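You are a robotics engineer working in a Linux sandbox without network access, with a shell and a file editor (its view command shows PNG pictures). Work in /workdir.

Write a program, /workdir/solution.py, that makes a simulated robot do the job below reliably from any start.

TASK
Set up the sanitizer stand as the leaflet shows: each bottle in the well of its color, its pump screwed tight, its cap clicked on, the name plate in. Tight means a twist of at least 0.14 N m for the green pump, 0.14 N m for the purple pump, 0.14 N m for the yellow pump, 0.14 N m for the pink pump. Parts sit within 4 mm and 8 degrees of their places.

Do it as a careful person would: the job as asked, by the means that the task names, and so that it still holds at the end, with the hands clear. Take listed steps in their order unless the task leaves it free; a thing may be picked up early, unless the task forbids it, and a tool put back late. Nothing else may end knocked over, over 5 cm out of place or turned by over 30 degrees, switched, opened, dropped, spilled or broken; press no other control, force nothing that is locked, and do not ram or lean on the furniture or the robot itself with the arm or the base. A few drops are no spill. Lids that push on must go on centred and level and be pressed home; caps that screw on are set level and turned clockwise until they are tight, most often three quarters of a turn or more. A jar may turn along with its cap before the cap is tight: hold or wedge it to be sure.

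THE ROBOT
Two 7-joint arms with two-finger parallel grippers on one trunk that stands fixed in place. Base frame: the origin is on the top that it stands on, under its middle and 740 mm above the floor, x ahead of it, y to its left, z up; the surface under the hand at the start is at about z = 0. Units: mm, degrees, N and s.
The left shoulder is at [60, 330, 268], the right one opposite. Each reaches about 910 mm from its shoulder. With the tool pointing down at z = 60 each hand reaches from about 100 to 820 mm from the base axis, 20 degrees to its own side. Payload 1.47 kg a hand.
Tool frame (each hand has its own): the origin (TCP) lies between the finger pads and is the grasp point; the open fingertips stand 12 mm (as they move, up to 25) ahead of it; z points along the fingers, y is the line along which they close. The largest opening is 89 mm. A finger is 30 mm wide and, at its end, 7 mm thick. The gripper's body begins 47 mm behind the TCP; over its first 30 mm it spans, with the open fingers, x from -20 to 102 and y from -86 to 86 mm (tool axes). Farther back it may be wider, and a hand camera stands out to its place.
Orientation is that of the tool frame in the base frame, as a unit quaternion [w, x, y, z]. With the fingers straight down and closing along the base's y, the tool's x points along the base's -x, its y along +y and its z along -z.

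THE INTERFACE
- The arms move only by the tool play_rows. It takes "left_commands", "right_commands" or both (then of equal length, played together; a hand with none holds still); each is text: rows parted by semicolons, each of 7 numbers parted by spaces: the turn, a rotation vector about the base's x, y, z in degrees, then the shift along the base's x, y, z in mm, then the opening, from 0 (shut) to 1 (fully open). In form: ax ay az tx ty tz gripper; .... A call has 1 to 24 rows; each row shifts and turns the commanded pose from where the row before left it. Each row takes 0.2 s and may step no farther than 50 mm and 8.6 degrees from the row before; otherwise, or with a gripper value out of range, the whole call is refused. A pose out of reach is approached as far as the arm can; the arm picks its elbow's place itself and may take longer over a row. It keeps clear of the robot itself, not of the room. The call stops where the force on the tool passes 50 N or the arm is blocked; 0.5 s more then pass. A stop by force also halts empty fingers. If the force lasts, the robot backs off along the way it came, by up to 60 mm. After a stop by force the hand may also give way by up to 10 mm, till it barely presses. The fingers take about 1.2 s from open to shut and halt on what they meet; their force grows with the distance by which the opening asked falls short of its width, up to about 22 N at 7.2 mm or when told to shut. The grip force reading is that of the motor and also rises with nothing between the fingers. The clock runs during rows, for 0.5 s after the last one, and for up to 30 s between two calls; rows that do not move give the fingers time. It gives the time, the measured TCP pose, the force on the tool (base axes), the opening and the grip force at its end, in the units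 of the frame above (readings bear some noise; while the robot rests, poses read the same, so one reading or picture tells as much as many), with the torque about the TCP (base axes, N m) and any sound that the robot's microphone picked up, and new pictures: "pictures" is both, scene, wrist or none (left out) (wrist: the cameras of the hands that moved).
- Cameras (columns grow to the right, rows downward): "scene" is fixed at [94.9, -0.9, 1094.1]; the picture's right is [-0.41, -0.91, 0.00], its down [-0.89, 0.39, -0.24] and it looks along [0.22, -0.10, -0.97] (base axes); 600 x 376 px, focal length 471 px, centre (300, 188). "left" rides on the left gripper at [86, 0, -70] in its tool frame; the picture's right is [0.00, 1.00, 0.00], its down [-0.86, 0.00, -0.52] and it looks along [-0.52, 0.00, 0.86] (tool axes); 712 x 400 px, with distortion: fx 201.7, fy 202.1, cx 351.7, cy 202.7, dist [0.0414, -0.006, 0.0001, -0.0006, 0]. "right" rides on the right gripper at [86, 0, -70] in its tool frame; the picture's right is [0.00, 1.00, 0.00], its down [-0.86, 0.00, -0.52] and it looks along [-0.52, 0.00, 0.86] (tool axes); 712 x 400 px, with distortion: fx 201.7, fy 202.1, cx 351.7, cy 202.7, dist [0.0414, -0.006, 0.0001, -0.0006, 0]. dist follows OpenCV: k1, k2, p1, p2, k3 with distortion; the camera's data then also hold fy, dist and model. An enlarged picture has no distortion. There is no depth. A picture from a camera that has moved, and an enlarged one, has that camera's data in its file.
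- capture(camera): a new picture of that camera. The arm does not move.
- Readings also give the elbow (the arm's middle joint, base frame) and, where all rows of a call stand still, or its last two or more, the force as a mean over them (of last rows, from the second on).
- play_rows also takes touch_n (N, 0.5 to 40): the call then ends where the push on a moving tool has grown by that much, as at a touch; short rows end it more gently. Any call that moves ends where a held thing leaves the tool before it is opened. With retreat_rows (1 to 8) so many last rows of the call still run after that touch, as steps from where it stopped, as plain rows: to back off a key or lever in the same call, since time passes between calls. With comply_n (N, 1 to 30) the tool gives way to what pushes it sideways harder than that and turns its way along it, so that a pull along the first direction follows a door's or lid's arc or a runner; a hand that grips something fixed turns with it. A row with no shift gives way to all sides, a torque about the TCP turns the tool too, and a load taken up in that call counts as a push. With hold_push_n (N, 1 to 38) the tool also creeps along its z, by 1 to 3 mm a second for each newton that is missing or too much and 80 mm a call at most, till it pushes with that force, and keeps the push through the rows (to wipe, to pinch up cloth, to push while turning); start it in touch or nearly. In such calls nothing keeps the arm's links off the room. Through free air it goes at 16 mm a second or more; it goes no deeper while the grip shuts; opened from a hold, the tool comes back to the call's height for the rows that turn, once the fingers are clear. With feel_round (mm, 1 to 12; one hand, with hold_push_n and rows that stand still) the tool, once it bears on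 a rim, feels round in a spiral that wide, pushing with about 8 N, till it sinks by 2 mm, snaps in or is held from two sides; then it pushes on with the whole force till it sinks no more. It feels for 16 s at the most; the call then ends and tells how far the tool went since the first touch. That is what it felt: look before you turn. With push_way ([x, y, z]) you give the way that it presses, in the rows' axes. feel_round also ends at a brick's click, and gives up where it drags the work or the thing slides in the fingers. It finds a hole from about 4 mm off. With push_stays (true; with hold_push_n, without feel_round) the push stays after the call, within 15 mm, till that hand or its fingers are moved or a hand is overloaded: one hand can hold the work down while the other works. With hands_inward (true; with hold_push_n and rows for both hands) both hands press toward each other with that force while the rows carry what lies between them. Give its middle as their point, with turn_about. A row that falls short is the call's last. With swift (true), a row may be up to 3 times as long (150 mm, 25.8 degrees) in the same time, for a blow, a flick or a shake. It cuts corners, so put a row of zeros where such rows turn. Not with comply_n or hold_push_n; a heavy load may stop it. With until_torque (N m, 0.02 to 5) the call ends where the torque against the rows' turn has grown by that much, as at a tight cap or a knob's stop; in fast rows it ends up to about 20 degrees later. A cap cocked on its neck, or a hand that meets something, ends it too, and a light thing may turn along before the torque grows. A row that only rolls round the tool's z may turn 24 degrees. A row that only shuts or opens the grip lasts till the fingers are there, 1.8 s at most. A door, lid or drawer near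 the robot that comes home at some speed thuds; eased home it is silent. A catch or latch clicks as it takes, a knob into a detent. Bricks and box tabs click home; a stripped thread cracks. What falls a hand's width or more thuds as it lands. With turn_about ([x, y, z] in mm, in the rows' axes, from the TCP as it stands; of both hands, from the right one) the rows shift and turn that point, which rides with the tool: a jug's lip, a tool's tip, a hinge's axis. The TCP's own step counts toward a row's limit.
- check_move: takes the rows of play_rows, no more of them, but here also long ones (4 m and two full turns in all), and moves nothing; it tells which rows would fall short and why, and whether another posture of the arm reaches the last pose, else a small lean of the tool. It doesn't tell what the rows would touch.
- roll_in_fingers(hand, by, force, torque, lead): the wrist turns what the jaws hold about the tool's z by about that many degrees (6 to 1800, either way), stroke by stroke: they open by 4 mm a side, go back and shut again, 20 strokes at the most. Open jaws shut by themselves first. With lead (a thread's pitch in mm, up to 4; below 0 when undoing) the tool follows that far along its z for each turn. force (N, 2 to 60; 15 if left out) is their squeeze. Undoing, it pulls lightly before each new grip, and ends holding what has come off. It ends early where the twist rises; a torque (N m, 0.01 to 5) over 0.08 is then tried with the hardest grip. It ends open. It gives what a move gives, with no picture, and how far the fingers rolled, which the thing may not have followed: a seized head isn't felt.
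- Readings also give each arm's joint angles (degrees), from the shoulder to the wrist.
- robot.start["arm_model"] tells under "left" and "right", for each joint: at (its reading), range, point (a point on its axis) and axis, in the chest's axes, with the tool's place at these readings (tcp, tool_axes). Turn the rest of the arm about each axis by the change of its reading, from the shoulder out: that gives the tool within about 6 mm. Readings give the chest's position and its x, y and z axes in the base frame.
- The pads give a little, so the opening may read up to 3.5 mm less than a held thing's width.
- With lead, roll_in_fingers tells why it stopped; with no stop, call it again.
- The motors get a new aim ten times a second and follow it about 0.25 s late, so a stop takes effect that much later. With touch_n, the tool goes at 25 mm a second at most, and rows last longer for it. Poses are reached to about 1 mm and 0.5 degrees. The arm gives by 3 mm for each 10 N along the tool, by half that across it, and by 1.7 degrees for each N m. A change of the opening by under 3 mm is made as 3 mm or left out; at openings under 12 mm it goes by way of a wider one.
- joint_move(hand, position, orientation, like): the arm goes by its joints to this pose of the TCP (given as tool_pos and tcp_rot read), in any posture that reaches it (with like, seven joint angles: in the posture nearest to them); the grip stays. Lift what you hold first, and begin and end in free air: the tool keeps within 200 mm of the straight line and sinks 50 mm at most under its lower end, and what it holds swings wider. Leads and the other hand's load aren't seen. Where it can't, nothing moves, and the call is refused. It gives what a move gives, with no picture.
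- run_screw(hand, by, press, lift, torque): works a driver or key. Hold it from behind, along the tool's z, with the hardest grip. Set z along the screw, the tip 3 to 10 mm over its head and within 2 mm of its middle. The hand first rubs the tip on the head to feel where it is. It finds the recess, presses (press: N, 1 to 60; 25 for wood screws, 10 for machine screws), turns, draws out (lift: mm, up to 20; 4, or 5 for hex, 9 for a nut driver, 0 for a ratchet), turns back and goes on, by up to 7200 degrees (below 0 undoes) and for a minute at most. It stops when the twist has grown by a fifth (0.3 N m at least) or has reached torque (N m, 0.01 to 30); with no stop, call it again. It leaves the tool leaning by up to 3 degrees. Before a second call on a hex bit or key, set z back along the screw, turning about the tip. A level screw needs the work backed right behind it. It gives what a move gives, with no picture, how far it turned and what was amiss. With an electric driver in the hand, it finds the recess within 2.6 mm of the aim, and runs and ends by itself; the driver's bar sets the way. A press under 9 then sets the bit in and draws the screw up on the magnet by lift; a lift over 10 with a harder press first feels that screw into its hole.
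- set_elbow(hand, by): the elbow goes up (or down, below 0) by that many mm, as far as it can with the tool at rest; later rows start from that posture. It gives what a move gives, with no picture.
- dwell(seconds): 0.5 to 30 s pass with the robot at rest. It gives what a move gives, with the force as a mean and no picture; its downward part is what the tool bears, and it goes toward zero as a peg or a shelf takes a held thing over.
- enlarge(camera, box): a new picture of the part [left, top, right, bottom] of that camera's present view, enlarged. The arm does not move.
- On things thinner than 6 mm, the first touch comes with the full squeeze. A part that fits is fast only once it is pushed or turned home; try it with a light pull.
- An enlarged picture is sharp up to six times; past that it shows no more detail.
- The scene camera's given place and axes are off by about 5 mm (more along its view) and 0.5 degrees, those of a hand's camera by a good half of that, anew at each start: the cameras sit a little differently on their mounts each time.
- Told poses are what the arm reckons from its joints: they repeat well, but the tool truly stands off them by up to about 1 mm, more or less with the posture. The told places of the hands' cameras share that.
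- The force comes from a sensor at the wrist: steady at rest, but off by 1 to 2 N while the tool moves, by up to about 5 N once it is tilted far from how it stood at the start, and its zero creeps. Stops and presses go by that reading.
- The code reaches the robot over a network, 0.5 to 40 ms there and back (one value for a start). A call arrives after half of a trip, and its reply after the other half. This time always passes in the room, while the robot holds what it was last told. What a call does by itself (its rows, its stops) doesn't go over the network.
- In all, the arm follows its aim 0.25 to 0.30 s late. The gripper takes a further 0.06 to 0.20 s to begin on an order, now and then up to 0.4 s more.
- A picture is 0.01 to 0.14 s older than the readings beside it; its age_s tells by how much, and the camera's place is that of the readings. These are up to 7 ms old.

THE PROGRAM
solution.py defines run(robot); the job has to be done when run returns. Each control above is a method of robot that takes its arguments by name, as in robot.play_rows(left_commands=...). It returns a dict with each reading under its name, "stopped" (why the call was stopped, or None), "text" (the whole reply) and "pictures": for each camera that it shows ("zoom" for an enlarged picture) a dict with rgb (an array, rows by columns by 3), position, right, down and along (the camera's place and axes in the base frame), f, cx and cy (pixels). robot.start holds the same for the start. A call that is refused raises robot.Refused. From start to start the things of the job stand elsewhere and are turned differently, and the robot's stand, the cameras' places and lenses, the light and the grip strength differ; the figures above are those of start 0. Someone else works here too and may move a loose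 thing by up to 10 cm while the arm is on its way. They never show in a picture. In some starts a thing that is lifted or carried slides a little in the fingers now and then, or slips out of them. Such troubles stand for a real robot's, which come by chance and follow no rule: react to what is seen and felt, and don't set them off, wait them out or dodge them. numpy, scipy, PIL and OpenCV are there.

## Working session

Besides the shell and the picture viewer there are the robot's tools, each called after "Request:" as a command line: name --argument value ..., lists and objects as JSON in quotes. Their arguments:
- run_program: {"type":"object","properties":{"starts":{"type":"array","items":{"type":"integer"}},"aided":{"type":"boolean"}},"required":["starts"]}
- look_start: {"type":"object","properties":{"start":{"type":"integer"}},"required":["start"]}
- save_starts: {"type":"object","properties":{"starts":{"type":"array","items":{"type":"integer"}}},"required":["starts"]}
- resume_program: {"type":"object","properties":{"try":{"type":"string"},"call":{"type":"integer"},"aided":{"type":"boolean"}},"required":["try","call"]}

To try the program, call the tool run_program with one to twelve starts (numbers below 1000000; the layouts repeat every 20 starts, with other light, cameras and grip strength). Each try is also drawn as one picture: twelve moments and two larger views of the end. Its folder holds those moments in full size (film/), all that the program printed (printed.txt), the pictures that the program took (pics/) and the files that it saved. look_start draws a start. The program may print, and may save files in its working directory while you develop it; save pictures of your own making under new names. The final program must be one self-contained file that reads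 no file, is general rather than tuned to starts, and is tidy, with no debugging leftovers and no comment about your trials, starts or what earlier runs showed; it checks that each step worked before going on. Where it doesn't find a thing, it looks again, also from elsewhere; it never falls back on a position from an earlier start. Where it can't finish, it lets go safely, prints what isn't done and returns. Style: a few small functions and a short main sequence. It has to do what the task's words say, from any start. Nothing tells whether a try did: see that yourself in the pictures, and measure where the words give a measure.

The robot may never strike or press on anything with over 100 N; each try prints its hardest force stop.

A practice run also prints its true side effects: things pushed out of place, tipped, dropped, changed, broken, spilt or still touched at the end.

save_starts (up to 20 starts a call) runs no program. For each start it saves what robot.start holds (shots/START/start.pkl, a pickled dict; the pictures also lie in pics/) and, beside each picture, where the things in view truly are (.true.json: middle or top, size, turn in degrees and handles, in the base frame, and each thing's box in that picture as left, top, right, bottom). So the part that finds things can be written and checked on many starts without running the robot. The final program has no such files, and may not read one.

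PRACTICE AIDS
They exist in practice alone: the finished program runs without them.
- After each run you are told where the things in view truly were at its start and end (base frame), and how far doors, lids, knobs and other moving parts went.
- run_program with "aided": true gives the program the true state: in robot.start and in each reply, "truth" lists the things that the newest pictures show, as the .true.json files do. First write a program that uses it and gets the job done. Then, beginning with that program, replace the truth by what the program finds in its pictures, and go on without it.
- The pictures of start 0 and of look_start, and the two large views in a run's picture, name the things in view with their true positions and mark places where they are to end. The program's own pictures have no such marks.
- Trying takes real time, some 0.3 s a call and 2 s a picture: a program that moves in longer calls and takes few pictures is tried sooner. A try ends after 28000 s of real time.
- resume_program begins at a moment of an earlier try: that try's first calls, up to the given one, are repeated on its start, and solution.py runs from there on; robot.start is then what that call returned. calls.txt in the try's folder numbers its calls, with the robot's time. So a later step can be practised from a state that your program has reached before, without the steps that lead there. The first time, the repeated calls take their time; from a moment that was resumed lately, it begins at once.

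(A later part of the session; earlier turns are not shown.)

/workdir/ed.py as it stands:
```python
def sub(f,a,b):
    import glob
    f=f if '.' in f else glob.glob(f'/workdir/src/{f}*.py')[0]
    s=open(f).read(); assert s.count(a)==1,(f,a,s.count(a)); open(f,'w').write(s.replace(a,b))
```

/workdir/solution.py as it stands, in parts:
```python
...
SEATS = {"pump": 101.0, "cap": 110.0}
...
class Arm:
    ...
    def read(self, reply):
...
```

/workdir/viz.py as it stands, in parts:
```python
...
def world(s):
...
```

```bash
cd /workdir && cat src/e_motion.py src/f_look.py
```

```text
# ---------------------------------------------------------------- moving

ELBOW_PLAY, CRUISE = 4.5, 240.0
Plan = namedtuple("Plan", "cost choice knots rises postures tightness")


class Setback(Exception):
    """A step that did not work and may be tried again."""


def grips(gap, width):
    return max(0.4, width - 4.5) < gap < width + 4


class Mover:
    """Moves the arms so that they keep clear of each other and of all that the world holds."""

    def __init__(self, robot, world):
        self.robot, self.world = robot, world
        self.arms = [Arm(name, robot.start) for name in ("left", "right")]
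        self.opening = {arm: 1.0 for arm in self.arms}
        self.rng = np.random.default_rng(0)

    def other(self, arm):
        return self.arms[arm is self.arms[0]]

    def call(self, control, **arguments):
        try:
            reply = getattr(self.robot, control)(**arguments)
        except self.robot.Refused as refusal:
            raise Setback(f"{control} was refused: {refusal}") from None
        for arm in self.arms:
            arm.read(reply)
            if arm.held and not grips(arm.gap, arm.width):
                self.world.lose(arm.held)
                arm.held = None
        return reply

    def room(self, arm, joints, with_hand=True):
        """For each posture, how far the arm is from coming too near to anything."""
        other = self.other(arm)
        robot = np.vstack([MAST] + [b[0] for b in other.balls(other.joints[None])])
        robot = robot[robot[:, 3] > 6]
        upper, fore, hand = arm.balls(joints)
        things = self.world.obstacles(arm.held, other.held)
        links, bulk = np.concatenate([upper[:, 5:], fore], 1), hand[:, hand[0, :, 3] > 6]
        gaps = [clearance(things, links, 70) - 12, ball_gap(links, robot) - 25, ball_gap(bulk, robot) - 25,
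                ball_gap(bulk, upper) - 8, ball_gap(fore[:, -12:], upper) - 10,
                ball_gap(bulk, fore[:, :-13]) - 5]
        if with_hand:
            gaps.append(clearance(things, hand, 70) - 15)
        return np.min(gaps, 0)

    def propose(self, arm, goals, daring):
        """Ways to the goals: four knots each, and how far the elbow rises at each knot."""
        count, here = len(goals), arm.coordinates(arm.pose[None])
        way = arm.coordinates(goals) - here
        way[:, 5] = way[:, 5] % 360 - 360 * (np.arange(count) % 2)
        bold = daring * self.rng.uniform(0, 1, (count, 1, 1))
        shares = np.abs([[0], [0], [1], [1]] - np.sqrt(bold) * self.rng.uniform(0, [[0], [0.5], [0.5], [0]], (count, 4, 1)))
        knots = here + way[:, None] * shares
        knots[:, 1:3, 2] = np.maximum(knots[:, 1:3, 2], CRUISE)
        detour = self.rng.normal(0, [90, 35, 60, 20, 20, 30], (count, 2, 6))
        detour[:, :, 2] = np.abs(detour[:, :1, 2]) * 1.5
        knots[:, 1:3] += bold * detour
        rises = self.rng.choice([-110, -60, -30, -12, 12, 30, 60, 110], (count, 4))
        return knots, rises * (self.rng.uniform(0, 1, (count, 4)) < 0.55 * np.sqrt(daring))

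    def rehearse(self, arm, knots, rises):
        """The postures along each way, and the least freedom to move that they leave."""
        joints, ease, passed = np.tile(arm.joints, (len(knots), 1)), np.full(len(knots), 40.0), []
        slack = max(0, 1 - arm.follow(joints[:1], arm.pose[None])[1][0])
        steps = int(np.abs(np.diff(knots, axis=1) / [40, 7, 40, 12, 12, 16]).max()) + 1
        for knot in range(4):
            some = np.flatnonzero(rises[:, knot] * (ease > 0))
            if len(some):
                stages, sure = arm.lift_elbow(joints[some], rises[some, knot])
                ease[some[~sure]] = -1
                for stage in stages[1::2]:
                    joints[some] = stage
                    passed.append(joints.copy())
            for point in np.linspace(knots[:, knot], knots[:, min(knot + 1, 3)], steps + 1 if knot < 3 else 1):
                live = np.flatnonzero(ease > 0)
                if len(live):
                    joints[live], now = arm.follow(joints[live], arm.poses(point[live]))
                    ease[live] = np.minimum(ease[live], now + slack)
                passed.append(joints.copy())
        return np.stack(passed, 1), ease

    def room_to_work(self, arm, joints, paths):
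        """The least room that the arm has as it follows each path of tool poses."""
        room, joints = np.full(len(joints), 40.0), joints.copy()
        for step in range(paths.shape[1]):
            live = np.flatnonzero(room > 0)
            if len(live):
                joints[live], ease = arm.follow(joints[live], paths[live, step])
                room[live] = np.min([room[live], ease, self.room(arm, joints[live], step == 0)], 0)
        return room

    def drafts(self, arm, paths, costs, daring, choices=None):
        """Plans that end well, the best first. What they would meet on their way is still open."""
        choices = choices or range(len(paths))
        choices = np.repeat(choices, 2 * (max(1, 200 // len(choices)) if daring else 1))
        knots, rises = self.propose(arm, paths[choices, 0], daring)
        passed, ease = self.rehearse(arm, knots, rises)
        live = np.flatnonzero(ease > 0)
        rooms = self.room_to_work(arm, passed[live, -1], paths[choices[live]])
        effort = (rises != 0).sum(1) / 4 + norm(np.diff(passed, axis=1), axis=2).sum(1) / 200
        plans = [Plan(costs[choices[i]] + effort[i] + 30 / (room + 2) + 10 / (ease[i] + 2), choices[i],
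                      knots[i], rises[i], passed[i], 30 / (room + 2)) for i, room in zip(live, rooms) if room > 0]
        return sorted(plans, key=lambda plan: plan.cost)

    def plan(self, arm, paths, costs=0.0, efforts=(0, 0.3, 1, 0.5, 1, 1.4)):
        """The best way to the beginning of one of the paths, such that the arm can follow it."""
        paths, costs, best, promising = np.asarray(paths), np.zeros(len(paths)) + costs, None, set()
        for turn, daring in enumerate(efforts if len(paths) else ()):
            drafts = self.drafts(arm, paths, costs, daring, turn > 2 and sorted(promising))[:40]
            promising.update(plan.choice for plan in drafts[:15])
            for plan in drafts:
                if best and plan.cost > best.cost:
                    break
                room = self.room(arm, np.vstack([arm.joints, plan.postures]))
                spare = (room - np.minimum(0, np.maximum.accumulate(room) - 1)).min()
                if spare > 0 and not (best and plan.cost + 4 / (spare + 2) > best.cost):
                    best = plan._replace(cost=plan.cost + 4 / (spare + 2))
                    if spare > 15:
                        break
            if best and best.tightness < 2 + 3 * daring and costs[best.choice] < costs.min() + 1 + 3 * daring:
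                break
        return best

    def travel(self, arm, paths, costs=0.0, plan=None):
        """Takes the tool to the beginning of the best of the paths, and tells which that is."""
        for _ in range(5):
            plan = plan or self.plan(arm, paths, costs)
            if not plan:
                break
            if self.carry_out(arm, plan):
                return plan.choice
            plan = None
        raise Setback(f"the {arm.name} arm has no free way")

    def carry_out(self, arm, plan):
        """Plays a plan. Gives up where the elbow does not go as rehearsed."""
        way = []
        for knot, rise in enumerate(plan.rises):
            if rise:
                self.sweep(arm, way)
                way, expected = [], arm.lift_elbow(arm.joints[None], np.array([rise]))[0][-1]
                self.call("set_elbow", hand=arm.name, by=float(rise + np.sign(rise) * ELBOW_PLAY))
                if np.abs(arm.joints - expected).max() > 6:
                    return False
            way += list(arm.poses(np.linspace(plan.knots[knot], plan.knots[min(knot + 1, 3)], 150)))
        self.sweep(arm, way)
        return True

    def sweep(self, arm, way):
        """Plays a closely spaced way of tool poses, in the longest rows that are allowed."""
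        poses = [arm.pose]
        for pose, following in zip(way, way[1:]):
            step = inv(poses[-1]) @ following
            if norm(step[:3, 3]) > 40 or np.trace(step) < 2 + 2 * np.cos(np.radians(8.4)):
                poses.append(pose)
        steps = [difference(a, b) for a, b in zip(poses, poses[1:] + way[-1:])]
        if len(steps) > 1 or steps and norm(steps[0]) > 1:
            stopped = self.play(arm, steps)["stopped"]
            if stopped:
                raise Setback(stopped)

    def play(self, arm, steps, **options):
        for done in range(0, len(steps), 24):
            rows = [" ".join(f"{v:.3f}" for v in (*step, self.opening[arm])) for step in steps[done:done + 24]]
            reply = self.call("play_rows", **{arm.name + "_commands": "; ".join(rows)}, **options)
            if reply["stopped"]:
                break
        return reply

    def glide(self, arm, pose, pace=25.0, **options):
        """Moves the tool straight to a pose, by pace mm a row. Tells why it stopped short, if it did."""
        change = difference(arm.pose, pose)
        count = int(max(norm(change[:3]) / 7, norm(change[3:]) / pace)) + 1
        return norm(change) > 1 and self.play(arm, [change / count] * count, **options)["stopped"]

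    def grip(self, arm, gap):
        self.opening[arm] = min(gap / OPEN, 1)
        self.play(arm, np.zeros((2, 6)))


# ---------------------------------------------------------------- looking

FINGER_BOX, NEAR_BOX, FAR_BOX = (232, 215, 472, 350), (178, 0, 534, 200), (210, 150, 494, 310)
VIEWS = np.array([frame(0 * Z, -Z, heading(yaw)) @ spin(-tilt * Y) @ shift(-CAMERA[:3, 3] - 270 * heading(180, 68))
                  for yaw in range(0, 360, 30) for tilt in (-70, -55, -22, 0, 20, 35)])


class Scout(Mover):
    """Takes the cameras to where they see well, and keeps the world up to date."""

    def __init__(self, robot):
        super().__init__(robot, World())
        self.parked = None

    def picture(self, arm, box=None):
        reply = (self.robot.capture(camera=arm.name) if box is None
                 else self.robot.enlarge(camera=arm.name, box=[int(side) for side in box]))
        return Picture(next(iter(reply["pictures"].values())), arm, self.arms)

    def zoom(self, arm, points):
        """An enlarged picture that takes in the points."""
        seen = placed(inv(arm.pose @ CAMERA), points)
        pixels = np.clip(seen[:, :2] / np.maximum(seen[:, 2:], 10) * 204 + (352, 203), 0, (712, 400))
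        half = np.clip((np.ptp(pixels, axis=0) / (1.78, 1)).max() / 2 + 8, 36, 200) * np.array([1.78, 1])
        middle = np.clip((pixels.min(0) + pixels.max(0)) / 2, half, (712, 400) - half)
        return self.picture(arm, (*(middle - half), *(middle + half)))

    def arms_for(self, point):
        """Both arms, the handier one first."""
        return sorted(self.arms, key=lambda arm: -arm.side * point[1] + 100 * (arm is self.parked))

    def park(self, arm):
        choices = list(itertools.product((60, 40, 20, 0, -20), range(0, 360, 45)))
        paths = [[frame(arm.points[0] + 320 * heading(out * arm.side) + 100 * Z, -Z, heading(yaw))]
                 for out, yaw in choices]
        self.travel(arm, paths, [-out / 20 for out, _ in choices])
        self.parked = arm

    def make_way(self, arm):
        if self.parked is not self.other(arm):
            self.park(self.other(arm))

    def view(self, arm, point, earlier=(), own=None):
        """Takes the camera to where it sees a point freely, from another side than the earlier pictures."""
        self.make_way(arm)
        poses = shift(point) @ VIEWS
        eyes, things = (poses @ CAMERA)[:, :3, 3], self.world.obstacles(own)
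        costs = np.array([10 * hidden(eye, point + WAYS[::3] * (25, 25, 8), things).mean() for eye in eyes])
        costs += 10 * (poses[:, 2, 3] < 150) * bool(self.world.lost)
        for picture in earlier:
            costs += np.maximum(0, 60 - angle(eyes - point, picture.eye - point)) / 10
        self.travel(arm, poses[:, None], costs)

    def survey(self):
        """Finds the walls, then passes each camera over its half of the bench and finds all the rest."""
        world, pictures = self.world, []
        for arm in self.arms:
            arm.mount = mount_by_fingers(self.picture(arm, FINGER_BOX))
            pictures += [self.picture(arm), self.picture(arm, NEAR_BOX)]
        world.find_walls(pictures)
        stations = world.low[1] + 150 + 195 * np.arange(6)
        choices = list(itertools.product((0, -40, 40, -80), (0, -25, 25)))
        for arm, y in zip(np.repeat(self.arms[::-1], 3), stations[[2, 1, 0, 5, 4, 3]]):
            self.make_way(arm)
            with suppress(Setback):
                self.travel(arm, [[frame((400 + x, y, 290), -Z, heading(yaw))] for x, yaw in choices],
                            [abs(x) / 40 + abs(yaw) / 10 for x, yaw in choices])
                pictures += [self.picture(arm, box) for box in (NEAR_BOX, FAR_BOX, None)]
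        world.find_furniture(pictures)
        world.search(PARTS, pictures)
        world.lost = {key: Thing(*key, world.trays[0].pose) for key in PARTS if key not in world.parts}
        self.sharpen(pictures)

    def sharpen(self, pictures):
        """Calibrates both cameras with views of the stand from other sides, then corrects all places."""
        world = self.world
        for arm in np.repeat(self.arms, 2):
            with suppress(Setback):
                self.view(arm, world.stand.middle, [p for p in pictures if p.arm is arm][-2:], world.stand)
                pictures.append(self.picture(arm, NEAR_BOX))
        standing = [thing for thing in world.parts.values() if world.stands(thing)]
        sharp = [picture for picture in pictures if picture.lens[0, 0] > 300]
        calibrate(self.arms, [world.stand, *standing], sharp, world.obstacles())
        for tray in world.trays:
            world.refit(tray, sharp, STANDING)
        for thing in (thing for thing in world.parts.values() if thing not in standing):
            world.refit(thing, world.sharpest(thing.middle, pictures, thing), FREE if thing.kind == "pump" else UPRIGHT)

    def views_of(self, point, count):
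        """Pictures of a point from several sides. After each side it yields all that it has taken."""
        pictures, arms = [], self.arms_for(point)
        while arms and len(pictures) < 2 * count:
            try:
                self.view(arms[0], point, pictures[::2])
            except Setback:
                arms.pop(0)
            else:
                pictures += [self.picture(arms[0]), self.zoom(arms[0], point + 100 * WAYS)]
                yield pictures

    def find(self, key):
        """Looks for a lost part, first where it last was, then all over the bench."""
        world, last = self.world, self.world.lost[key]
        spots = [np.array([x, y, 20]) for x in (200, 420) for y in world.low[1] + 170 + 230 * np.arange(5)]
        spots.sort(key=lambda spot: norm(spot - last.middle))
        for spot in [np.minimum(last.middle, world.high * (X + Y) + 60 * Z), *spots]:
            for pictures in itertools.islice(self.views_of(spot, 3), 1, None):
                found = track(last, pictures[1::2], world.obstacles(), NEARBY)
                if found.quality > 0.65:
                    world.add(found.thing)
                world.search(list(world.lost), pictures, [0.65 if len(pictures) < 6 else 0.55])
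                if key in world.parts:
                    return
        raise Setback(f"the {last} is nowhere to be seen")
```

```bash
cd /workdir && cat src/g_grasp.py src/h_work.py src/i_job.py
```

```text
# ---------------------------------------------------------------- planning grasps

Grasp = namedtuple("Grasp", "tool width cost")
Way = namedtuple("Way", "cost grasp path")
PLAY = 10.0


def pinch(point, width, depth, tilt, cost=0.0, yaw=0.0):
    """A grasp from a part's top, tilted about the closing line, with the point so deep between the pads."""
    return Grasp(frame(point, -Z, heading(yaw)) @ spin(tilt * Y) @ shift((depth - fingertip(width)) * Z), width, cost)


GRASPS = {
    "bottle": [pinch(68 * Z, 44, 18, tilt) for tilt in range(-100, 101, 20)]
              + [pinch(100 * Z, 22, 7, tilt, 5, yaw) for tilt in (-20, 0, 20) for yaw in (0, 30, 60)],
    "pump": [pinch(0 * Z, 32, depth, tilt, cost) for tilt in range(-135, 136, 15) for depth, cost in ((9, 0), (5, 1.5))]
            + [pinch(z * Z, width, 6, side * tilt, 5) for z, width in ((39, 16), (-42, 4), (-62, 4), (-82, 4))
               for tilt in (45, 65, 90, 115, 135) for side in (-1, 1)],
    "cap": [pinch(z * Z, 31, depth, tilt, cost) for tilt in range(-135, 136, 15)
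            for z, depth, cost in ((22, 11, 0), (28, 7, 1.5))],
    "plate": [pinch((x, 0, 33), 4, 7, tilt, abs(x) / 15) for x in (-40, -20, 0, 20, 40) for tilt in (-20, 0, 20)]}
TURNS = {kind: np.array([spin(turn * Z) for turn in range(0, 360, step)])
         for kind, step in (("bottle", 90), ("pump", 15), ("cap", 15), ("plate", 180))}
# How a part may be put down, the best way first.
RESTS = {"bottle": [np.eye(4), frame((-48, 0, 22), X, Z)], "pump": [frame(16 * Z, X, Z)],
         "cap": [np.eye(4), frame((-18, 0, 15.5), X, Z)], "plate": [np.eye(4)]}
# Ways to take a part from its place: up, sideways and up again.
EXITS = [(20, 0, 50), (20, 0, 105), (20, 0, 160)] + [
    (up, side * sideways, 140 - up) for sideways in (40, 90) for up in (40, 10) for side in (-1, 1)]


def hosts_of(thing, others):
    """The things that an upright part is stuck in or on."""
    load = placed_balls(thing.pose, BALLS[thing.kind])
    return [other for other in others if thing.pose[2, 2] > 0.9 and clearance([other], load) < -2.5]


def exit_paths(tools, exit):
    """For each tool pose, the poses that lead to it from free air, always in the plane of the pads."""
    sideways = unit(np.cross(Z, tools[:, :3, 1]))
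    up = np.cross(tools[:, :3, 1], sideways)
    paths = np.repeat(tools[:, None], 4, 1)
    paths[:, 2::-1, :3, 3] += np.cumsum(np.stack([up, sideways, up], 1) * np.array(exit)[:, None], 1)
    return paths


def path_room(thing, grasp, paths, others, hosts):
    """For each path, the least room that the open hand and the part in it have."""
    legs = [np.linspace(a, b, int(np.ceil(norm(a[0] - b[0]) / 11)), False)
            for a, b in zip(paths.swapaxes(0, 1), paths.swapaxes(0, 1)[1:])]
    tools, hand = np.concatenate(legs), hand_balls(grasp.width + PLAY)
    room = clearance(others, placed_balls(tools, hand), 20)
    load = placed_balls(tools @ inv(grasp.tool), BALLS[thing.kind])
    load_room = clearance([other for other in others if other not in hosts], load, 20)
    beside = clearance([thing.at(np.eye(4))], placed_balls(grasp.tool @ inv(paths[:, -1]) @ tools, hand), 2)
    free = (beside.min(0) > 1) & (room[0] > 16) & (clearance(others, load[0]) > 16)
    return np.where(free, np.minimum(room, 2 * load_room + 4).min(0), -1)


def find_ways(world, thing, poses, grasps, costs=itertools.repeat(0)):
    """The ways in which a hand could take a part from one of the poses, or leave it there."""
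    others, found = world.obstacles(thing), []
    hosts = hosts_of(thing.at(poses[0]), others)
    costs = np.repeat([cost for cost, _ in zip(costs, poses)], len(TURNS[thing.kind]))
    poses = np.concatenate([pose @ TURNS[thing.kind] for pose in poses])
    for grasp in grasps:
        tools = poses @ grasp.tool
        slant, lean = angle(tools[:, :3, 2], -Z), np.abs(tools[:, 2, 1])
        left = np.flatnonzero((slant < 85) & (lean < 0.8))
        room = np.zeros(len(tools))
        room[left] = clearance(others, placed_balls(tools[left], hand_balls(grasp.width + PLAY)), 20)
        for rank, exit in enumerate(EXITS[:3] if hosts else EXITS):
            if len(left := np.flatnonzero(room > 1)):
                paths = exit_paths(tools[left], exit)
                for i, path, free in zip(left, paths, path_room(thing, grasp, paths, others, hosts)):
                    if free > 1:
                        cost = 12 / (min(free, room[i]) + 1) + (slant[i] / 50) ** 2 + 10 * lean[i] ** 2 + rank / 8
                        found.append(Way(cost + costs[i] + grasp.cost, grasp, path))
                        room[i] *= free < min(room[i], 6)
    return sorted(found, key=lambda way: way.cost)


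def ways_to_take(world, thing):
    pose = thing.pose
    if thing.kind in ("pump", "cap"):
        pose = frame(pose[:3, 3], pose[:3, 2], Z if abs(pose[2, 2]) < 0.98 else X)
    return find_ways(world, thing, [pose], GRASPS[thing.kind])


def split(ways):
    return np.array([way.path for way in ways]), np.array([way.cost for way in ways])


def grasps_in(ways):
    return list({id(way.grasp): way.grasp for way in ways}.values())


def support(world, thing):
    """What a part goes on or in."""
    return world.parts["bottle", thing.colour] if thing.kind in SEATS else world.stand


def goal(world, thing):
    """Where a part belongs."""
    if thing.kind in SEATS:
        return support(world, thing).pose @ shift(SEATS[thing.kind] * Z)
    return world.stand.pose @ shift((0, SLOT_Y, DECK) if thing.kind == "plate" else (WELLS[thing.colour], 0, DECK))


def ways_to_goal(world, thing, grasps):
    leans = (0, 3, 6, 9) if thing.kind == "plate" else (0,)
    poses = [goal(world, thing) @ shift(6 * Z) @ spin(lean * X) @ shift(-6 * Z) for lean in leans]
    return find_ways(world, thing, poses, grasps, [lean / 6 for lean in leans])


def ways_aside(world, thing, grasps):
    """Ways to put a part down where there is the most room round it."""
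    spots = BENCH[45:115:5, ::5].reshape(-1, 3)
    room = clearance(world.obstacles(thing, world.room[0], *world.trays), np.insert(spots + 15 * Z, 3, 0, 1)[:, None], 140)
    for tray, reach in zip(world.trays, (1, -1)):
        outside = (np.abs(placed(tray.inverse, spots)) - tray.high)[:, :2].max(1)
        room = np.minimum(room, 3 * np.maximum(outside, reach * outside))
    room -= np.abs(spots[:, 1]) / 20 + np.abs(spots[:, 0] - 330) / 10
    poses, costs = [], []
    for _ in range(4):
        spot = spots[room.argmax()]
        for (rank, rest), yaw in itertools.product(enumerate(RESTS[thing.kind]), range(0, 360, 45)):
            poses.append(shift(spot + world.floor(spot) * Z) @ spin(yaw * Z) @ rest)
            costs.append(5 * rank - room.max() / 15)
        room[norm(spots - spot, axis=1) < 100] = -np.inf
    return find_ways(world, thing, poses, grasps, costs)


# ---------------------------------------------------------------- taking and putting


class Handler(Scout):
    """Takes parts up and puts them down."""

    def __init__(self, robot):
        super().__init__(robot)
        self.seated = set()

    def loose(self, *but):
        """The parts that lie about, neither on the stand nor in a hand."""
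        but = [*but, *(arm.held for arm in self.arms)]
        return [thing for thing in self.world.parts.values() if thing.key not in self.seated and thing not in but]

    def choose(self, thing, takes, puts):
        """The arm and the plan by which to take a part so that it can be put down afterwards."""
        for arm in self.arms_for(thing.middle) if puts else ():
            self.make_way(arm)
            later = {}
            for daring in (0, 0.5, 1):
                for plan in self.drafts(arm, *split(puts[:400]), daring):
                    grasp = id(puts[plan.choice].grasp)
                    later[grasp] = min(plan.cost, later.get(grasp, np.inf))
            ways = sorted((way._replace(cost=way.cost + later[id(way.grasp)]) for way in takes
                           if id(way.grasp) in later), key=lambda way: way.cost)
            plan = self.plan(arm, *split(ways[:30])) or len(ways) > 30 and self.plan(arm, *split(ways[:500]))
            if plan:
                return arm, ways[plan.choice], plan
        return None

    def pick(self, thing, find):
        """Takes a part up so that it can be put down in one of the ways that find gives.
        Returns the arm that holds it, or None if there is no such grasp."""
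        takes = ways_to_take(self.world, thing)
        choice = self.choose(thing, takes, find(self.world, thing, grasps_in(takes)))
        if choice:
            self.take(thing, *choice)
        return choice and choice[0]

    def take(self, thing, arm, way, plan):
        world, before, width = self.world, thing.inverse, way.grasp.width
        self.travel(arm, [way.path], plan=plan)
        self.grip(arm, width + PLAY)
        count = len(world.parts)
        world.check_near(self.picture(arm), self.loose(thing))
        if world.refit(thing, [self.zoom(arm, thing.outskirts(20))], STANDING if world.stands(thing) else NEARBY) > 6:
            world.lose(thing)
        if len(world.parts) < count:
            raise Setback("something has been moved")
        path = thing.pose @ before @ way.path
        blocked = any(self.glide(arm, pose, touch_n=6) for pose in path[1:])
        if not blocked or norm(difference(arm.pose, path[3])) < 3:
            self.grip(arm, 0)
        if grips(arm.gap, width):
            arm.held, arm.hold, arm.width = thing, inv(way.grasp.tool), width
        else:
            self.grip(arm, width + PLAY)
            world.lose(thing)
        self.withdraw(arm, path)
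        if not arm.held:
            raise Setback(f"the fingers did not get the {thing}")

    def withdraw(self, arm, path):
        """Goes back along a path, from as far as the tool has come on it."""
        come = norm(path[:, :3, 3] - path[0, :3, 3], axis=1) < norm(arm.pose[:3, 3] - path[0, :3, 3]) - 8
        for pose in path[come][::-1]:
            if self.glide(arm, pose, 15) and not arm.held:
                self.glide(arm, pose, 15)

    def measure_hold(self, arm):
        """Looks how a part sits in the fingers. Tells how far it has slid."""
        thing, pivot = arm.held, arm.pose @ shift(15 * Z)
        pictures, others = [self.zoom(arm, thing.outskirts(12))], self.world.obstacles(thing)
        found = track(thing, pictures, others, SLIDING, pivot)
        if found.quality < 0.55:
            found = best_fit(track(thing.at(pivot @ spin(turn * Y) @ inv(pivot) @ shift(-drop * Z) @ thing.pose),
                                   pictures, others, SLIDING, pivot) for turn in range(-45, 46, 15) for drop in (0, 10))
        slid = norm(found.thing.bounds - thing.bounds, axis=1).max()
        arm.hold = inv(arm.pose) @ found.thing.pose
        thing.place(found.thing.pose)
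        return slid

    def bring(self, arm, find):
        """Carries the held part to above where it is to go. Returns the path that leads down."""
        thing = arm.held
        for _ in range(4):
            ways, hold = find(self.world, thing, [Grasp(inv(arm.hold), arm.width, 0)])[:200], arm.hold
            path = ways[self.travel(arm, *split(ways))].path
            if not arm.held:
                break
            if self.measure_hold(arm) < 6:
                return path @ hold @ inv(arm.hold)
        raise Setback(f"the {thing} does not stay in the fingers")

    def lower(self, arm, path, force):
        """Follows a path down until the part bears on something. Tells how far above its end that is."""
        if not any(self.glide(arm, pose, touch_n=4) for pose in path[:3] if pose[2, 3] < arm.pose[2, 3] + 6):
            self.glide(arm, shift(-4 * Z) @ path[3], 2.5, touch_n=force)
        return arm.pose[2, 3] - path[3, 2, 3]

    def release(self, arm, path):
        arm.held = None
        self.grip(arm, arm.width + PLAY)
        self.withdraw(arm, path)

    def put_aside(self, arm):
        path = self.bring(arm, ways_aside)
        self.lower(arm, path, 3)
        self.release(arm, path)

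    def move_aside(self, things):
        """Moves the first of the things that can be taken up to a free place."""
        for thing in things:
            if arm := self.pick(thing, ways_aside):
                return self.put_aside(arm)
        raise Setback("there is no room for the fingers")


# ---------------------------------------------------------------- the job

TWIST = pinch(0 * Z, 32, 4, 0)
STROKE, TIGHT = 180.0, 0.22
# How far above its seat a part may come to rest when it is first put in.
SEATING = {"bottle": 4.0, "pump": 10.0, "cap": 4.0, "plate": 7.0}
TRIES = 8


class Worker(Handler):
    """Fits the parts to the stand."""

    def __init__(self, robot):
        super().__init__(robot)
        self.done, self.tries = set(), Counter()

    def review(self):
        """Finds the stand anew, and checks that all is still on it."""
        world, before = self.world, self.world.stand.inverse
        *_, pictures = [], *self.views_of(world.stand.middle, 3)
        seated = [world.parts.pop(key) for key in PARTS if key in self.seated]
        if pictures and world.refit(world.stand, pictures, STANDING) == np.inf:
            world.stand.place(world.find_stand(pictures).pose)
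        for thing in seated:
            thing.place(world.stand.pose @ before @ thing.pose)
            world.parts[thing.key] = thing
        for thing in seated:
            found = track(thing, pictures, world.obstacles(thing), STANDING)
            if found.count > 20 and found.quality < 0.3:
                self.unseat(thing)

    def unseat(self, thing):
        self.world.lose(thing)
        self.seated.discard(thing.key)
        self.done.discard(thing.key)

    def aim(self, arm, thing, path):
        """Corrects a path to a part's place by a look at what the part goes on."""
        world, before = self.world, goal(self.world, thing)
        picture = self.zoom(arm, thing.at(shift(-30 * Z) @ before).outskirts(45))
        if world.refit(support(world, thing), [picture], STANDING) > 6:
            self.review()
            raise Setback("the stand has been moved")
        after = goal(world, thing)
        return (shift((after - before)[:3, 3]) if thing.kind in SEATS else after @ inv(before)) @ path

    def insert(self, arm):
        """Puts the held part in its place. Where it meets a rim, it is tried a little to each side."""
        thing = arm.held
        aimed = self.aim(arm, thing, self.bring(arm, ways_to_goal))
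        for aside in [0 * X] + [2 * heading(way) for way in (90, 270, 0, 180)]:
            path = shift(self.world.stand.pose[:3, :3] @ aside) @ aimed
            self.glide(arm, shift(min(0, arm.pose[2, 3] - path[0, 2, 3]) * unit(path[0, :3, 3] - path[3, :3, 3])) @ path[0])
            if self.lower(arm, path, 5) < SEATING[thing.kind] or not arm.held:
                break
            self.glide(arm, shift(6 * Z) @ arm.pose)
        else:
            self.withdraw(arm, path)
            raise Setback(f"the {thing} does not go in")
        if arm.held and thing.kind == "cap" and self.press(arm, 20):
            self.done.add(thing.key)
        if arm.held:
            self.release(arm, path)
            thing.place(shift(9 * (thing.kind == "pump") * Z) @ goal(self.world, thing))
            self.seated.add(thing.key)
            self.check_seat(arm, thing)

    def press(self, arm, force):
        """Presses down, and tells whether something snapped."""
        return "heard" in self.play(arm, [(0, 0, 0, 0, 0, -1)] * 16, touch_n=force)["text"]

    def check_seat(self, arm, thing):
        if self.world.refit(thing.at(thing.pose), [self.zoom(arm, thing.outskirts(20))], NEARBY) > 4:
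            pass
        if thing.kind in ("bottle", "plate"):
            self.done.add(thing.key)

    def reach_down(self, thing, grasp, rolls=()):
        """Brings a hand from above to a grasp on a seated part. Returns the arm and its path."""
        paths, costs = split(find_ways(self.world, thing, [goal(self.world, thing)], [grasp]))
        for arm in self.arms_for(thing.middle) if len(paths) else ():
            self.make_way(arm)
            rolled = np.concatenate([paths] + [paths[:, 3:] @ spin(roll * Z) for roll in rolls], 1)
            if plan := self.plan(arm, rolled, costs):
                path = paths[self.travel(arm, rolled, costs, plan)]
                self.grip(arm, grasp.width + PLAY)
                return arm, self.aim(arm, thing, path)
        raise Setback(f"no hand can reach the {thing}")

    def screw(self, pump):
        """Runs a pump down with a light grip, half a turn at a time, and tightens it with a firm one."""
        arm, path = self.reach_down(pump, TWIST, np.arange(30, STROKE + 31, 30))
        tight = False
        if not self.glide(arm, path[3], touch_n=6):
            for _ in range(9):
                self.grip(arm, TWIST.width - 4)
                if self.roll(arm, STROKE, 22.5, hold_push_n=3, until_torque=0.07):
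                    self.grip(arm, 0)
                    tight = self.roll(arm, 24, 1, until_torque=TIGHT)
                self.grip(arm, TWIST.width + PLAY)
                if tight:
                    break
                self.roll(arm, 20 - (difference(arm.pose, path[3])[2] + 20) % 360, 22.5)
                self.glide(arm, path[3])
        self.glide(arm, shift((path[0] - path[3])[:3, 3]) @ arm.pose)
        if not tight:
            self.unseat(pump)
            raise Setback(f"the {pump} does not get tight")
        pump.place(goal(self.world, pump))
        self.check_seat(arm, pump)
        self.done.add(pump.key)

    def roll(self, arm, turn, pace, **options):
        count = int(np.ceil(abs(turn) / pace + 1e-9))
        return self.play(arm, [np.append(arm.pose[:3, 2] * turn / count, 0 * X)] * count, **options)["stopped"]

    def in_the_way(self, thing):
        """The loose parts that lie on or over a part's place."""
        column = np.vstack([placed_balls(shift(z * Z) @ goal(self.world, thing), BALLS[thing.kind]) for z in (0, 50)])
        return [other for other in self.loose(thing) if clearance([other], column) < 10]

    def advance(self, key):
        """Takes the next step with a part."""
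        world = self.world
        holder = next((arm for arm in self.arms if arm.held), None)
        if holder and (holder.held.key != key or self.tries[key] % 3 == 0):
            return self.put_aside(holder)
        if key in world.lost:
            return self.find(key)
        thing = world.parts[key]
        if key not in self.seated:
            if not holder and self.in_the_way(thing):
                return self.move_aside(self.in_the_way(thing))
            if holder := holder or self.pick(thing, ways_to_goal):
                self.insert(holder)
            elif self.tries[key] > 1:
                near = sorted(self.loose(), key=lambda other: norm(other.middle - thing.middle))
                self.move_aside(near[:3])
        if key in self.seated and key not in self.done and thing.kind == "pump":
            self.screw(thing)

    def fit_all(self, kind):
        """Fits all parts of a kind. One that gives trouble waits until the others have had their turn."""
        while keys := [key for key in PARTS if self.tries[key] < TRIES and key not in self.done
                       and (key in self.world.lost or key[0] == kind)]:
            held = [arm.held.key for arm in self.arms if arm.held]
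            key = min(keys, key=lambda key: (key not in held, key not in self.world.lost, self.tries[key]))
            self.tries[key] += 1
            try:
                self.advance(key)
            except Setback as setback:
                print(f"Setback: {setback}.")


def run(robot):
    worker = Worker(robot)
    worker.survey()
    for kind in ("bottle", "pump", "cap", "plate"):
        worker.fit_all(kind)
    worker.review()
    for arm in worker.arms:
        worker.park(arm)
    print("Not done:", [key for key in PARTS if key not in worker.done])
```

```bash
cd /workdir && cat dev.py dbg.py fake.py off.py L F ed.py
```

```text
import glob,os
def source(parts=None):
    fs=sorted(glob.glob('/workdir/src/*.py'))
    return ''.join(open(f).read() for f in fs if parts is None or os.path.basename(f)[0] in parts)
if __name__=='__main__':
    import sys
    s=source(None if sys.argv[1]=='all' else sys.argv[1])+''.join(open(f).read() for f in sys.argv[2:])
    open('/workdir/solution.py','w').write(s)
# ---- development wrapper: logs calls, fits and pictures; saves and restores state
import pickle,time,sys,os,traceback; sys.path.insert(0,"/workdir")
np.set_printoptions(precision=1,suppress=True,linewidth=200)
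import glob; exec(open('/workdir/viz.py').read().split('def load')[0])
LOG=open('log.txt','w'); T0=time.time(); D=dict(n=0,t=0,pics=[])
def log(*a): print('%d'%D['n'],*a,file=LOG,flush=True)
def extra(r): return ' | '.join(l for l in r['text'].split('\n') if not l.startswith(('chest','left_','right_','t:')) and 'picture' not in l and 'joints allow' not in l)
_call=Mover.call
def call(self,control,**k):
    arm=[a for a in self.arms if k.get('hand')==a.name or a.name+'_commands' in k]
    r=_call(self,control,**k); D['n']+=1; D['t']=r['t']
    if r.get('truth'): D.setdefault('truth',{}).update({t['name']:t for t in r['truth']})
    opts={a:b for a,b in k.items() if 'commands' not in a and a!='hand'}
    if arm and (r['stopped'] or (set(opts)-{'touch_n'} and control!='set_elbow') or 'heard' in extra(r) or D.get('v')):
        a=arm[0]; log('  .',a.name[0],control[:4],*opts.values(),a.pose[:3,3],'gap %.1f'%a.gap,'F',a.force,'T %.2f %.2f %.3f'%tuple(r[a.name+'_ft_torque']),extra(r).replace('the force on the tool changed by as much as was asked','touch').split('; the commanded')[0][:150],r.get('heard',''))
    return r
Mover.call=call
_pic=Picture.__init__
def pinit(self,data,arm,arms):
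    _pic(self,data,arm,arms); D['n']+=1; self.n=D['n']; d=dict(data); d['rgb']=cv2.imencode('.png',data['rgb'])[1]
    pickle.dump((d,arm.name,{a.name:(a.joints,a.gap,a.pose,a.mount) for a in arms},[(t.kind,t.colour,t.pose) for t in D['w'].world.obstacles()]),open('p%d.pkl'%D['n'],'wb'))
Picture.__init__=pinit
_fit=track
def track(thing,pictures,others,*a,**k):
    r=_fit(thing,pictures,others,*a,**k); who=sys._getframe(1).f_code.co_name
    if who not in('identify','strays','<listcomp>','<genexpr>','find_furniture','mount_by_fingers') and len(pictures)<=3:
        P=a[1] if len(a)>1 else np.eye(4)
        log('  fit',who,thing,'q %.2f n %d'%r[1:],difference(inv(P)@thing.pose,inv(P)@r.thing.pose),'at',r.thing.pose[:3,3])
        for p in pictures:
            try: im=draw(p,r.thing,others); cv2.putText(im,'%d %s'%(p.n,who),(3,14),0,.5,(0,0,255)); cv2.imwrite('f%04d%s.jpg'%(p.n,thing.kind),im)
            except Exception: pass
    return r
def traced(cls,name):
    if not hasattr(cls,name): return
    f=getattr(cls,name)
    def g(self,*a,**k):
        t0=time.time(); s=[getattr(x,'name',None) or str(x) for x in a if isinstance(x,(Thing,Arm,str)) or type(x) is tuple]
        if name=='advance': save(self)
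        for x in a:
            if isinstance(x,Way): s+=['cost %.1f tilt %.0f slant %.0f'%(x.cost,angle(x.grasp.tool[:3,2],-Z),angle(x.path[0,:3,2],-Z)),x.path[0,:3,3],x.path[3,:3,3]]
        log(name,*s,'[%.0fs sim %.0f]'%(t0-T0,D['t']))
        try: return f(self,*a,**k)
        except Setback as e:
            if not hasattr(e,'told'): e.told=log('  SETBACK',name,e); save(self)
            raise
    setattr(cls,name,g)
TOP=globals().get('Worker',Handler)
for n in 'survey sharpen find take insert put_aside move_aside screw click review nudge advance'.split(): traced(TOP,n)
_init=TOP.__init__
def init(self,robot):
    D['w']=self
    if 'arm_model' in robot.start and robot.start['t']<.1: pickle.dump(robot.start,open('start.pkl','wb')); D['start']=os.getcwd()+'/start.pkl'
    _init(self,robot)
TOP.__init__=init
def save(w):
    W=w.world; pickle.dump(dict(n=D['n'],start=D['start'],things=[(t.kind,t.colour,t.pose) for t in W.obstacles()],low=W.low,high=W.high,lost=[(t.kind,t.colour,t.pose) for t in W.lost.values()],now=[(a.joints,a.gap,a.pose) for a in w.arms],parked=w.parked and w.parked.name,
       arms=[(a.mount,w.opening[a],a.held and (a.held.kind,a.held.colour),a.hold,a.width) for a in w.arms],rest={k:v for k,v in w.__dict__.items() if k in('done','tries','seated')}),open('state%d.pkl'%D['n'],'wb'))
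def restore(robot,f):
    s=pickle.load(open('/workdir/runs/'+f,'rb')); now=robot.start; D['n']=s['n']; D['start']=s['start']
    class R: start=pickle.load(open(s['start'],'rb'))
    w=TOP(R); w.robot=robot; W=w.world; W.room=[]; W.low,W.high=s['low'],s['high']; w.__dict__.update(s['rest']); W.lost={t[:2]:Thing(*t) for t in s.get('lost',[])}
    for k,c,p in s['things']:
        t=Thing(k,c,p)
        if (k,c) in PARTS: W.parts[k,c]=t
        else: W.room.append(t)
        if k in('rack','tray'): W.trays.append(t)
        if k in('stand','leaflet'): setattr(W,k,t)
    for a,(m,o,h,hold,wd) in zip(w.arms,s['arms']):
        a.mount,w.opening[a],a.held,a.hold,a.width=m,o,h and W.parts[h],hold,wd
        if now: a.read(now)
        else: a.joints,a.gap,a.pose=s['now'][a.side<0]
        if a.name==s['parked']: w.parked=a
    return w
# kinematic stand-in for the robot, for offline planner tests
import sys,glob,json,pickle,time; sys.path.insert(0,'/workdir')
import numpy as np
def truth(s):
    th={}
    for f in glob.glob(f'/workdir/shots/{s%20}/pics/*.true.json'):
        for t in json.load(open(f))['things']: th[t['name'],t['size'][2]]=t
    return list(th.values())
class Fake:
    class Refused(Exception): pass
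    def __init__(s,n,G):
        s.G=G; s.start=pickle.load(open(f'/workdir/shots/{n}/start.pkl','rb')); s.start['truth']=truth(n); s.arms={h:G['Arm'](h,s.start) for h in('left','right')}; s.t=0; s.n=0
    def reply(s):
        r={'stopped':None,'t':s.t,'text':''}; s.n+=1
        for h,a in s.arms.items():
            r[h+'_tool_pos']=a.pose[:3,3].copy(); r[h+'_tcp_rot']=np.roll(s.G['Rotation'].from_matrix(a.pose[:3,:3]).as_quat(),1); r[h+'_joint angles']=a.joints.copy(); r[h+'_finger_gap']=a.gap; r[h+'_ft_force']=[0,0,0]; r[h+'_ft_torque']=[0,0,0]
        return r
    def play_rows(s,left_commands=None,right_commands=None,**k):
        a=s.arms['left' if left_commands else 'right']
        for row in (left_commands or right_commands).split(';'):
            v=np.array(row.split(),float); assert np.linalg.norm(v[:3])<=8.6 or np.linalg.norm(v[3:6])<1e-6, v
            assert np.linalg.norm(v[3:6])<=50
            a.pose=s.G['moved'](a.pose,v[:6]); q,e=a.follow(a.joints[None],a.pose[None]); a.joints=q[0]; a.gap=v[6]*88.8; s.t+=.2
            if e[0]<-3: print('EASE',e,q)
        s.t+=.5; return s.reply()
    def set_elbow(s,hand,by):
        a=s.arms[hand]; a.joints=a.lift_elbow(a.joints[None],np.array([by-np.sign(by)*4.5]))[0][-1][0]; s.t+=1.2; return s.reply()
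    def capture(s,camera,box=None):
        r=s.reply(); r['pictures']={camera:{}}; return r
    enlarge=capture
# offline header with the dev wrapper: w=st('014_start9',100); p=pk('014_start9',93)
import sys,os; sys.path.insert(0,"/workdir"); os.makedirs('/tmp/off',exist_ok=True); os.chdir('/tmp/off')
import dev; _s=dev.source()+open('/workdir/dbg.py').read(); open('/workdir/all.py','w').write(_s); exec(compile(_s,'/workdir/all.py','exec'))
LOG=sys.stdout; track=_fit; Picture.__init__=_pic
class NoRobot: start=None
def st(run,n):
    import fake,copy
    w=restore(NoRobot,f'{run}/state{n}.pkl'); w.robot=fake.Fake(0,globals()); w.robot.arms={a.name:copy.copy(a) for a in w.arms}; return w
def pk(run,n,w=None):
    d,name,state,things=pickle.load(open(f'/workdir/runs/{run}/p{n}.pkl','rb')); d['rgb']=cv2.imdecode(d['rgb'],1)
    if w is None:
        f=f'/workdir/runs/{run}/start.pkl'
        if not os.path.exists(f): f=pickle.load(open(glob.glob(f'/workdir/runs/{run}/state*.pkl')[0],'rb'))['start']
        s=pickle.load(open(f,'rb')); arms=[Arm(x,s) for x in('left','right')]
    else: arms=w.arms
    for a in arms: a.joints,a.gap,a.pose,a.mount=state[a.name]
    p=Picture(d,arms[name=='right'],arms); p.things=[Thing(*t) for t in things]; p.by={(t.kind,t.colour):t for t in p.things}; p.n=n; return p
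_sheet=sheet
def sheet(ims,n): _sheet(ims,n,'/workdir/v/m.png')
exec('def wire'+open('/workdir/viz.py').read().split('def wire')[1])
#!/bin/bash
# L [run-dir-glob] : show the log of the last (matching) run
cd /workdir; cut -c1-${W:-200} $(ls -dt runs/*$1 | head -1)/log.txt
#!/usr/bin/env python3
# F run n1 n2 ... : sheet of the saved fit pictures
import sys,glob,cv2,numpy as np
d=glob.glob('/workdir/runs/'+sys.argv[1]+'*')[-1]; fs=sorted(glob.glob(d+'/f0*.jpg')); ns=[int(a) for a in sys.argv[2:]]
ims=[cv2.imread(f) for f in fs if not ns or int(f.split('/')[-1][1:5]) in ns]; n=min(5,len(ims)); ims+=[ims[0]*0]*(-len(ims)%n)
cv2.imwrite('/workdir/v/m.png',np.vstack([np.hstack(ims[i:i+n]) for i in range(0,len(ims),n)]))
def sub(f,a,b):
    import glob
    f=f if '.' in f else glob.glob(f'/workdir/src/{f}*.py')[0]
    s=open(f).read(); assert s.count(a)==1,(f,a,s.count(a)); open(f,'w').write(s.replace(a,b))
```

```bash
cd /workdir && cat hd.py viz.py /tmp/t17.py dry.py | head -220; ls runs | tail -8; ls /tmp/*.pkl | head -40
```

```text
import sys; sys.path.insert(0,"/workdir")
from fake import *
import dev; exec(compile(dev.source(),'/workdir/all.py','exec')); open('/workdir/all.py','w').write(dev.source()); exec(open('/workdir/viz.py').read()); np.set_printoptions(precision=2,suppress=True,linewidth=200)
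_s=open('/workdir/e2.py').read(); exec(_s[_s.index('class TW'):_s.index('def snap')])
S=[0,2,4,5,8,9,13,14,16,17,19]
def draw(pic,things,others=(),reach=3.5,crop=True,size=300,pad=25):
    im=pic.rgb[:,:,::-1].copy(); im[~pic.free]=im[~pic.free]*.6+np.array([80,0,0])
    things=things if isinstance(things,list) else [things]
    o=np.zeros(2); k=1
    if crop:
        uv=np.vstack([pic.project(placed(t.pose,np.vstack([x.corners for x in t.pieces]))) for t in things]); c=(uv.min(0)+uv.max(0))/2; h=(uv.max(0)-uv.min(0)).max()/2+pad; k=size/2/h; o=c-h
        im=cv2.warpAffine(im,np.array([[k,0,-o[0]*k],[0,k,-o[1]*k]]),(size,size),flags=cv2.INTER_CUBIC)
    for t in things:
        e=measure(t,[pic],[x for x in others if x is not t],reach)
        for p,n,d,w in zip(*e):
            a=(pic.project(p)-o)*k*16; b=(pic.project(p+n*d)-o)*k*16
            if w>0: cv2.line(im,tuple(a.astype(int)),tuple(b.astype(int)),(0,255,255),1,cv2.LINE_AA,4)
            cv2.circle(im,tuple(a.astype(int)),14,(255,0,0) if w>0 else (0,0,255),-1,cv2.LINE_AA,4)
    return im
def sheet(ims,n,f='v/m.png'):
    ims=list(ims)+[np.zeros_like(ims[0])]*(-len(ims)%n); cv2.imwrite(f,np.vstack([np.hstack(ims[i:i+n]) for i in range(0,len(ims),n)]))
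def load(s):
    f=sorted(glob.glob(f'/workdir/runs/01[0-3]_start{s}/shots.pkl'))[-1]; st,shots=pickle.load(open(f,'rb')); arms=[Arm(n,st) for n in('left','right')]
    def pic(d):
        for a in arms: a.joints,a.gap,a.pose=d['state'][a.name]
        p=Picture(d,arms[d['arm']=='right'],arms); p.tag=d['tag']; p.box=d['box']; p.name=d['arm']; p.tool=d['state'][d['arm']][2]; return p
    th={(t['name'],t['size'][2]>50):t for t in truth(s)}
    for d in shots:
        for t in d['truth'] or []: th.setdefault((t['name'],t['size'][2]>50),t)
    return arms,shots,pic,list(th.values())
def wire(pic,things,k=1.0,col=(0,0,255)):
    im=cv2.resize(pic.rgb[:,:,::-1],None,fx=k,fy=k,interpolation=cv2.INTER_CUBIC)
    for t in things:
        for pc in t.pieces:
            C=placed(t.pose,pc.corners)
            if not pic.frames(C): continue
            uv=((pic.project(C)+.5)*k-.5)*16
            if len(C)==8:
                for a,b in((1,3),(3,7),(7,5),(5,1)): cv2.line(im,tuple(uv[a].astype(int)),tuple(uv[b].astype(int)),col,1,cv2.LINE_AA,4)
            else: cv2.polylines(im,[cv2.convexHull(uv.astype(np.int32))],True,col,1,cv2.LINE_AA,4)
    return cv2.resize(im,(int(712*k),int(400*k)))
def world(s):
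    L,lo,hi=pickle.load(open(f'/tmp/world{s}.pkl','rb')); w=World(); w.room=[]; w.low,w.high=lo,hi
    for k,c,p in L:
        t=Thing(k,c,p)
        if (k,c) in PARTS: w.parts[k,c]=t
        else: w.room.append(t)
        if k in('rack','tray'): w.trays.append(t)
        if k in('stand','leaflet'): setattr(w,k,t)
    return w
exec(open('/workdir/hd.py').read())
for s in [int(a) for a in sys.argv[1:]] or S:
    w=world(s); o=[]; t0=time.time()
    for k in PARTS:
        t=w.parts[k]; a=ways_to_take(w,t); b=ways_to_goal(w,t,grasps_in(a))
        best={}
        for x in b[::-1]: best[id(x.grasp)]=x.cost
        c=min([(x.cost+best[id(x.grasp)],x.cost,angle(x.grasp.tool[:3,2],-Z)) for x in a if id(x.grasp) in best],default=None)
        o.append(k[0][0]+k[1][:2]+(':%.0f/%.0f/%.0f'%c if c else ':ASIDE%.0f'%a[0].cost if a else ':NONE')); t.place(goal(w,t))
    print(s,*o,'%.0fs'%(time.time()-t0))
import sys,os; sys.path.insert(0,"/workdir")
from fake import *
for s in sys.argv[1:]:
    os.makedirs(f'/tmp/dry_start{s}',exist_ok=True); os.chdir(f'/tmp/dry_start{s}'); G={}; exec(open('/workdir/solution.py').read(),G); G['run'](Fake(int(s),G)); print(open('log.txt').read())
016_start9
017_start9
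018_start9
019_start9
020_start9
021_start9
022_start9
023_start9
/tmp/D.pkl
/tmp/world0.pkl
/tmp/world13.pkl
/tmp/world14.pkl
/tmp/world16.pkl
/tmp/world17.pkl
/tmp/world19.pkl
/tmp/world2.pkl
/tmp/world4.pkl
/tmp/world5.pkl
/tmp/world8.pkl
/tmp/world9.pkl
```

View /workdir/start0/pics/000_scene.png

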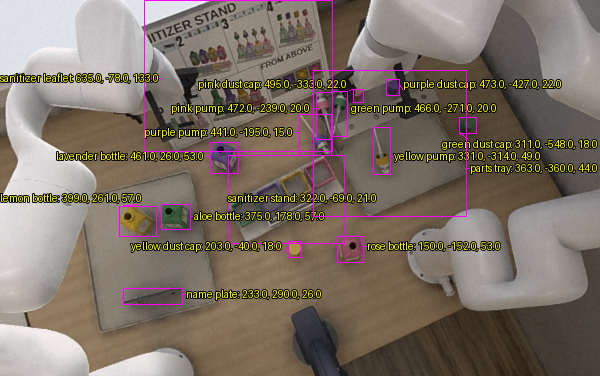

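```bash
cd /workdir && python3 - <<'E'
from ed import sub
sub('a','from collections import namedtuple','from collections import Counter, namedtuple')
sub('i','''                       and (key in self.world.lost or key[0] == kind)]:''','''                       and (key in self.world.lost or key[0] == kind and self.ready(*key))]:''')
sub('i','''    def fit_all(self, kind):''','''    def ready(self, kind, colour):
        return kind not in SEATS or ({"pump": "bottle", "cap": "pump"}[kind], colour) in self.done

    def fit_all(self, kind):''')
E
python3 dev.py all dbg.py && python3 -c "import ast;ast.parse(open('solution.py').read())"
```

```text
(no output)
```

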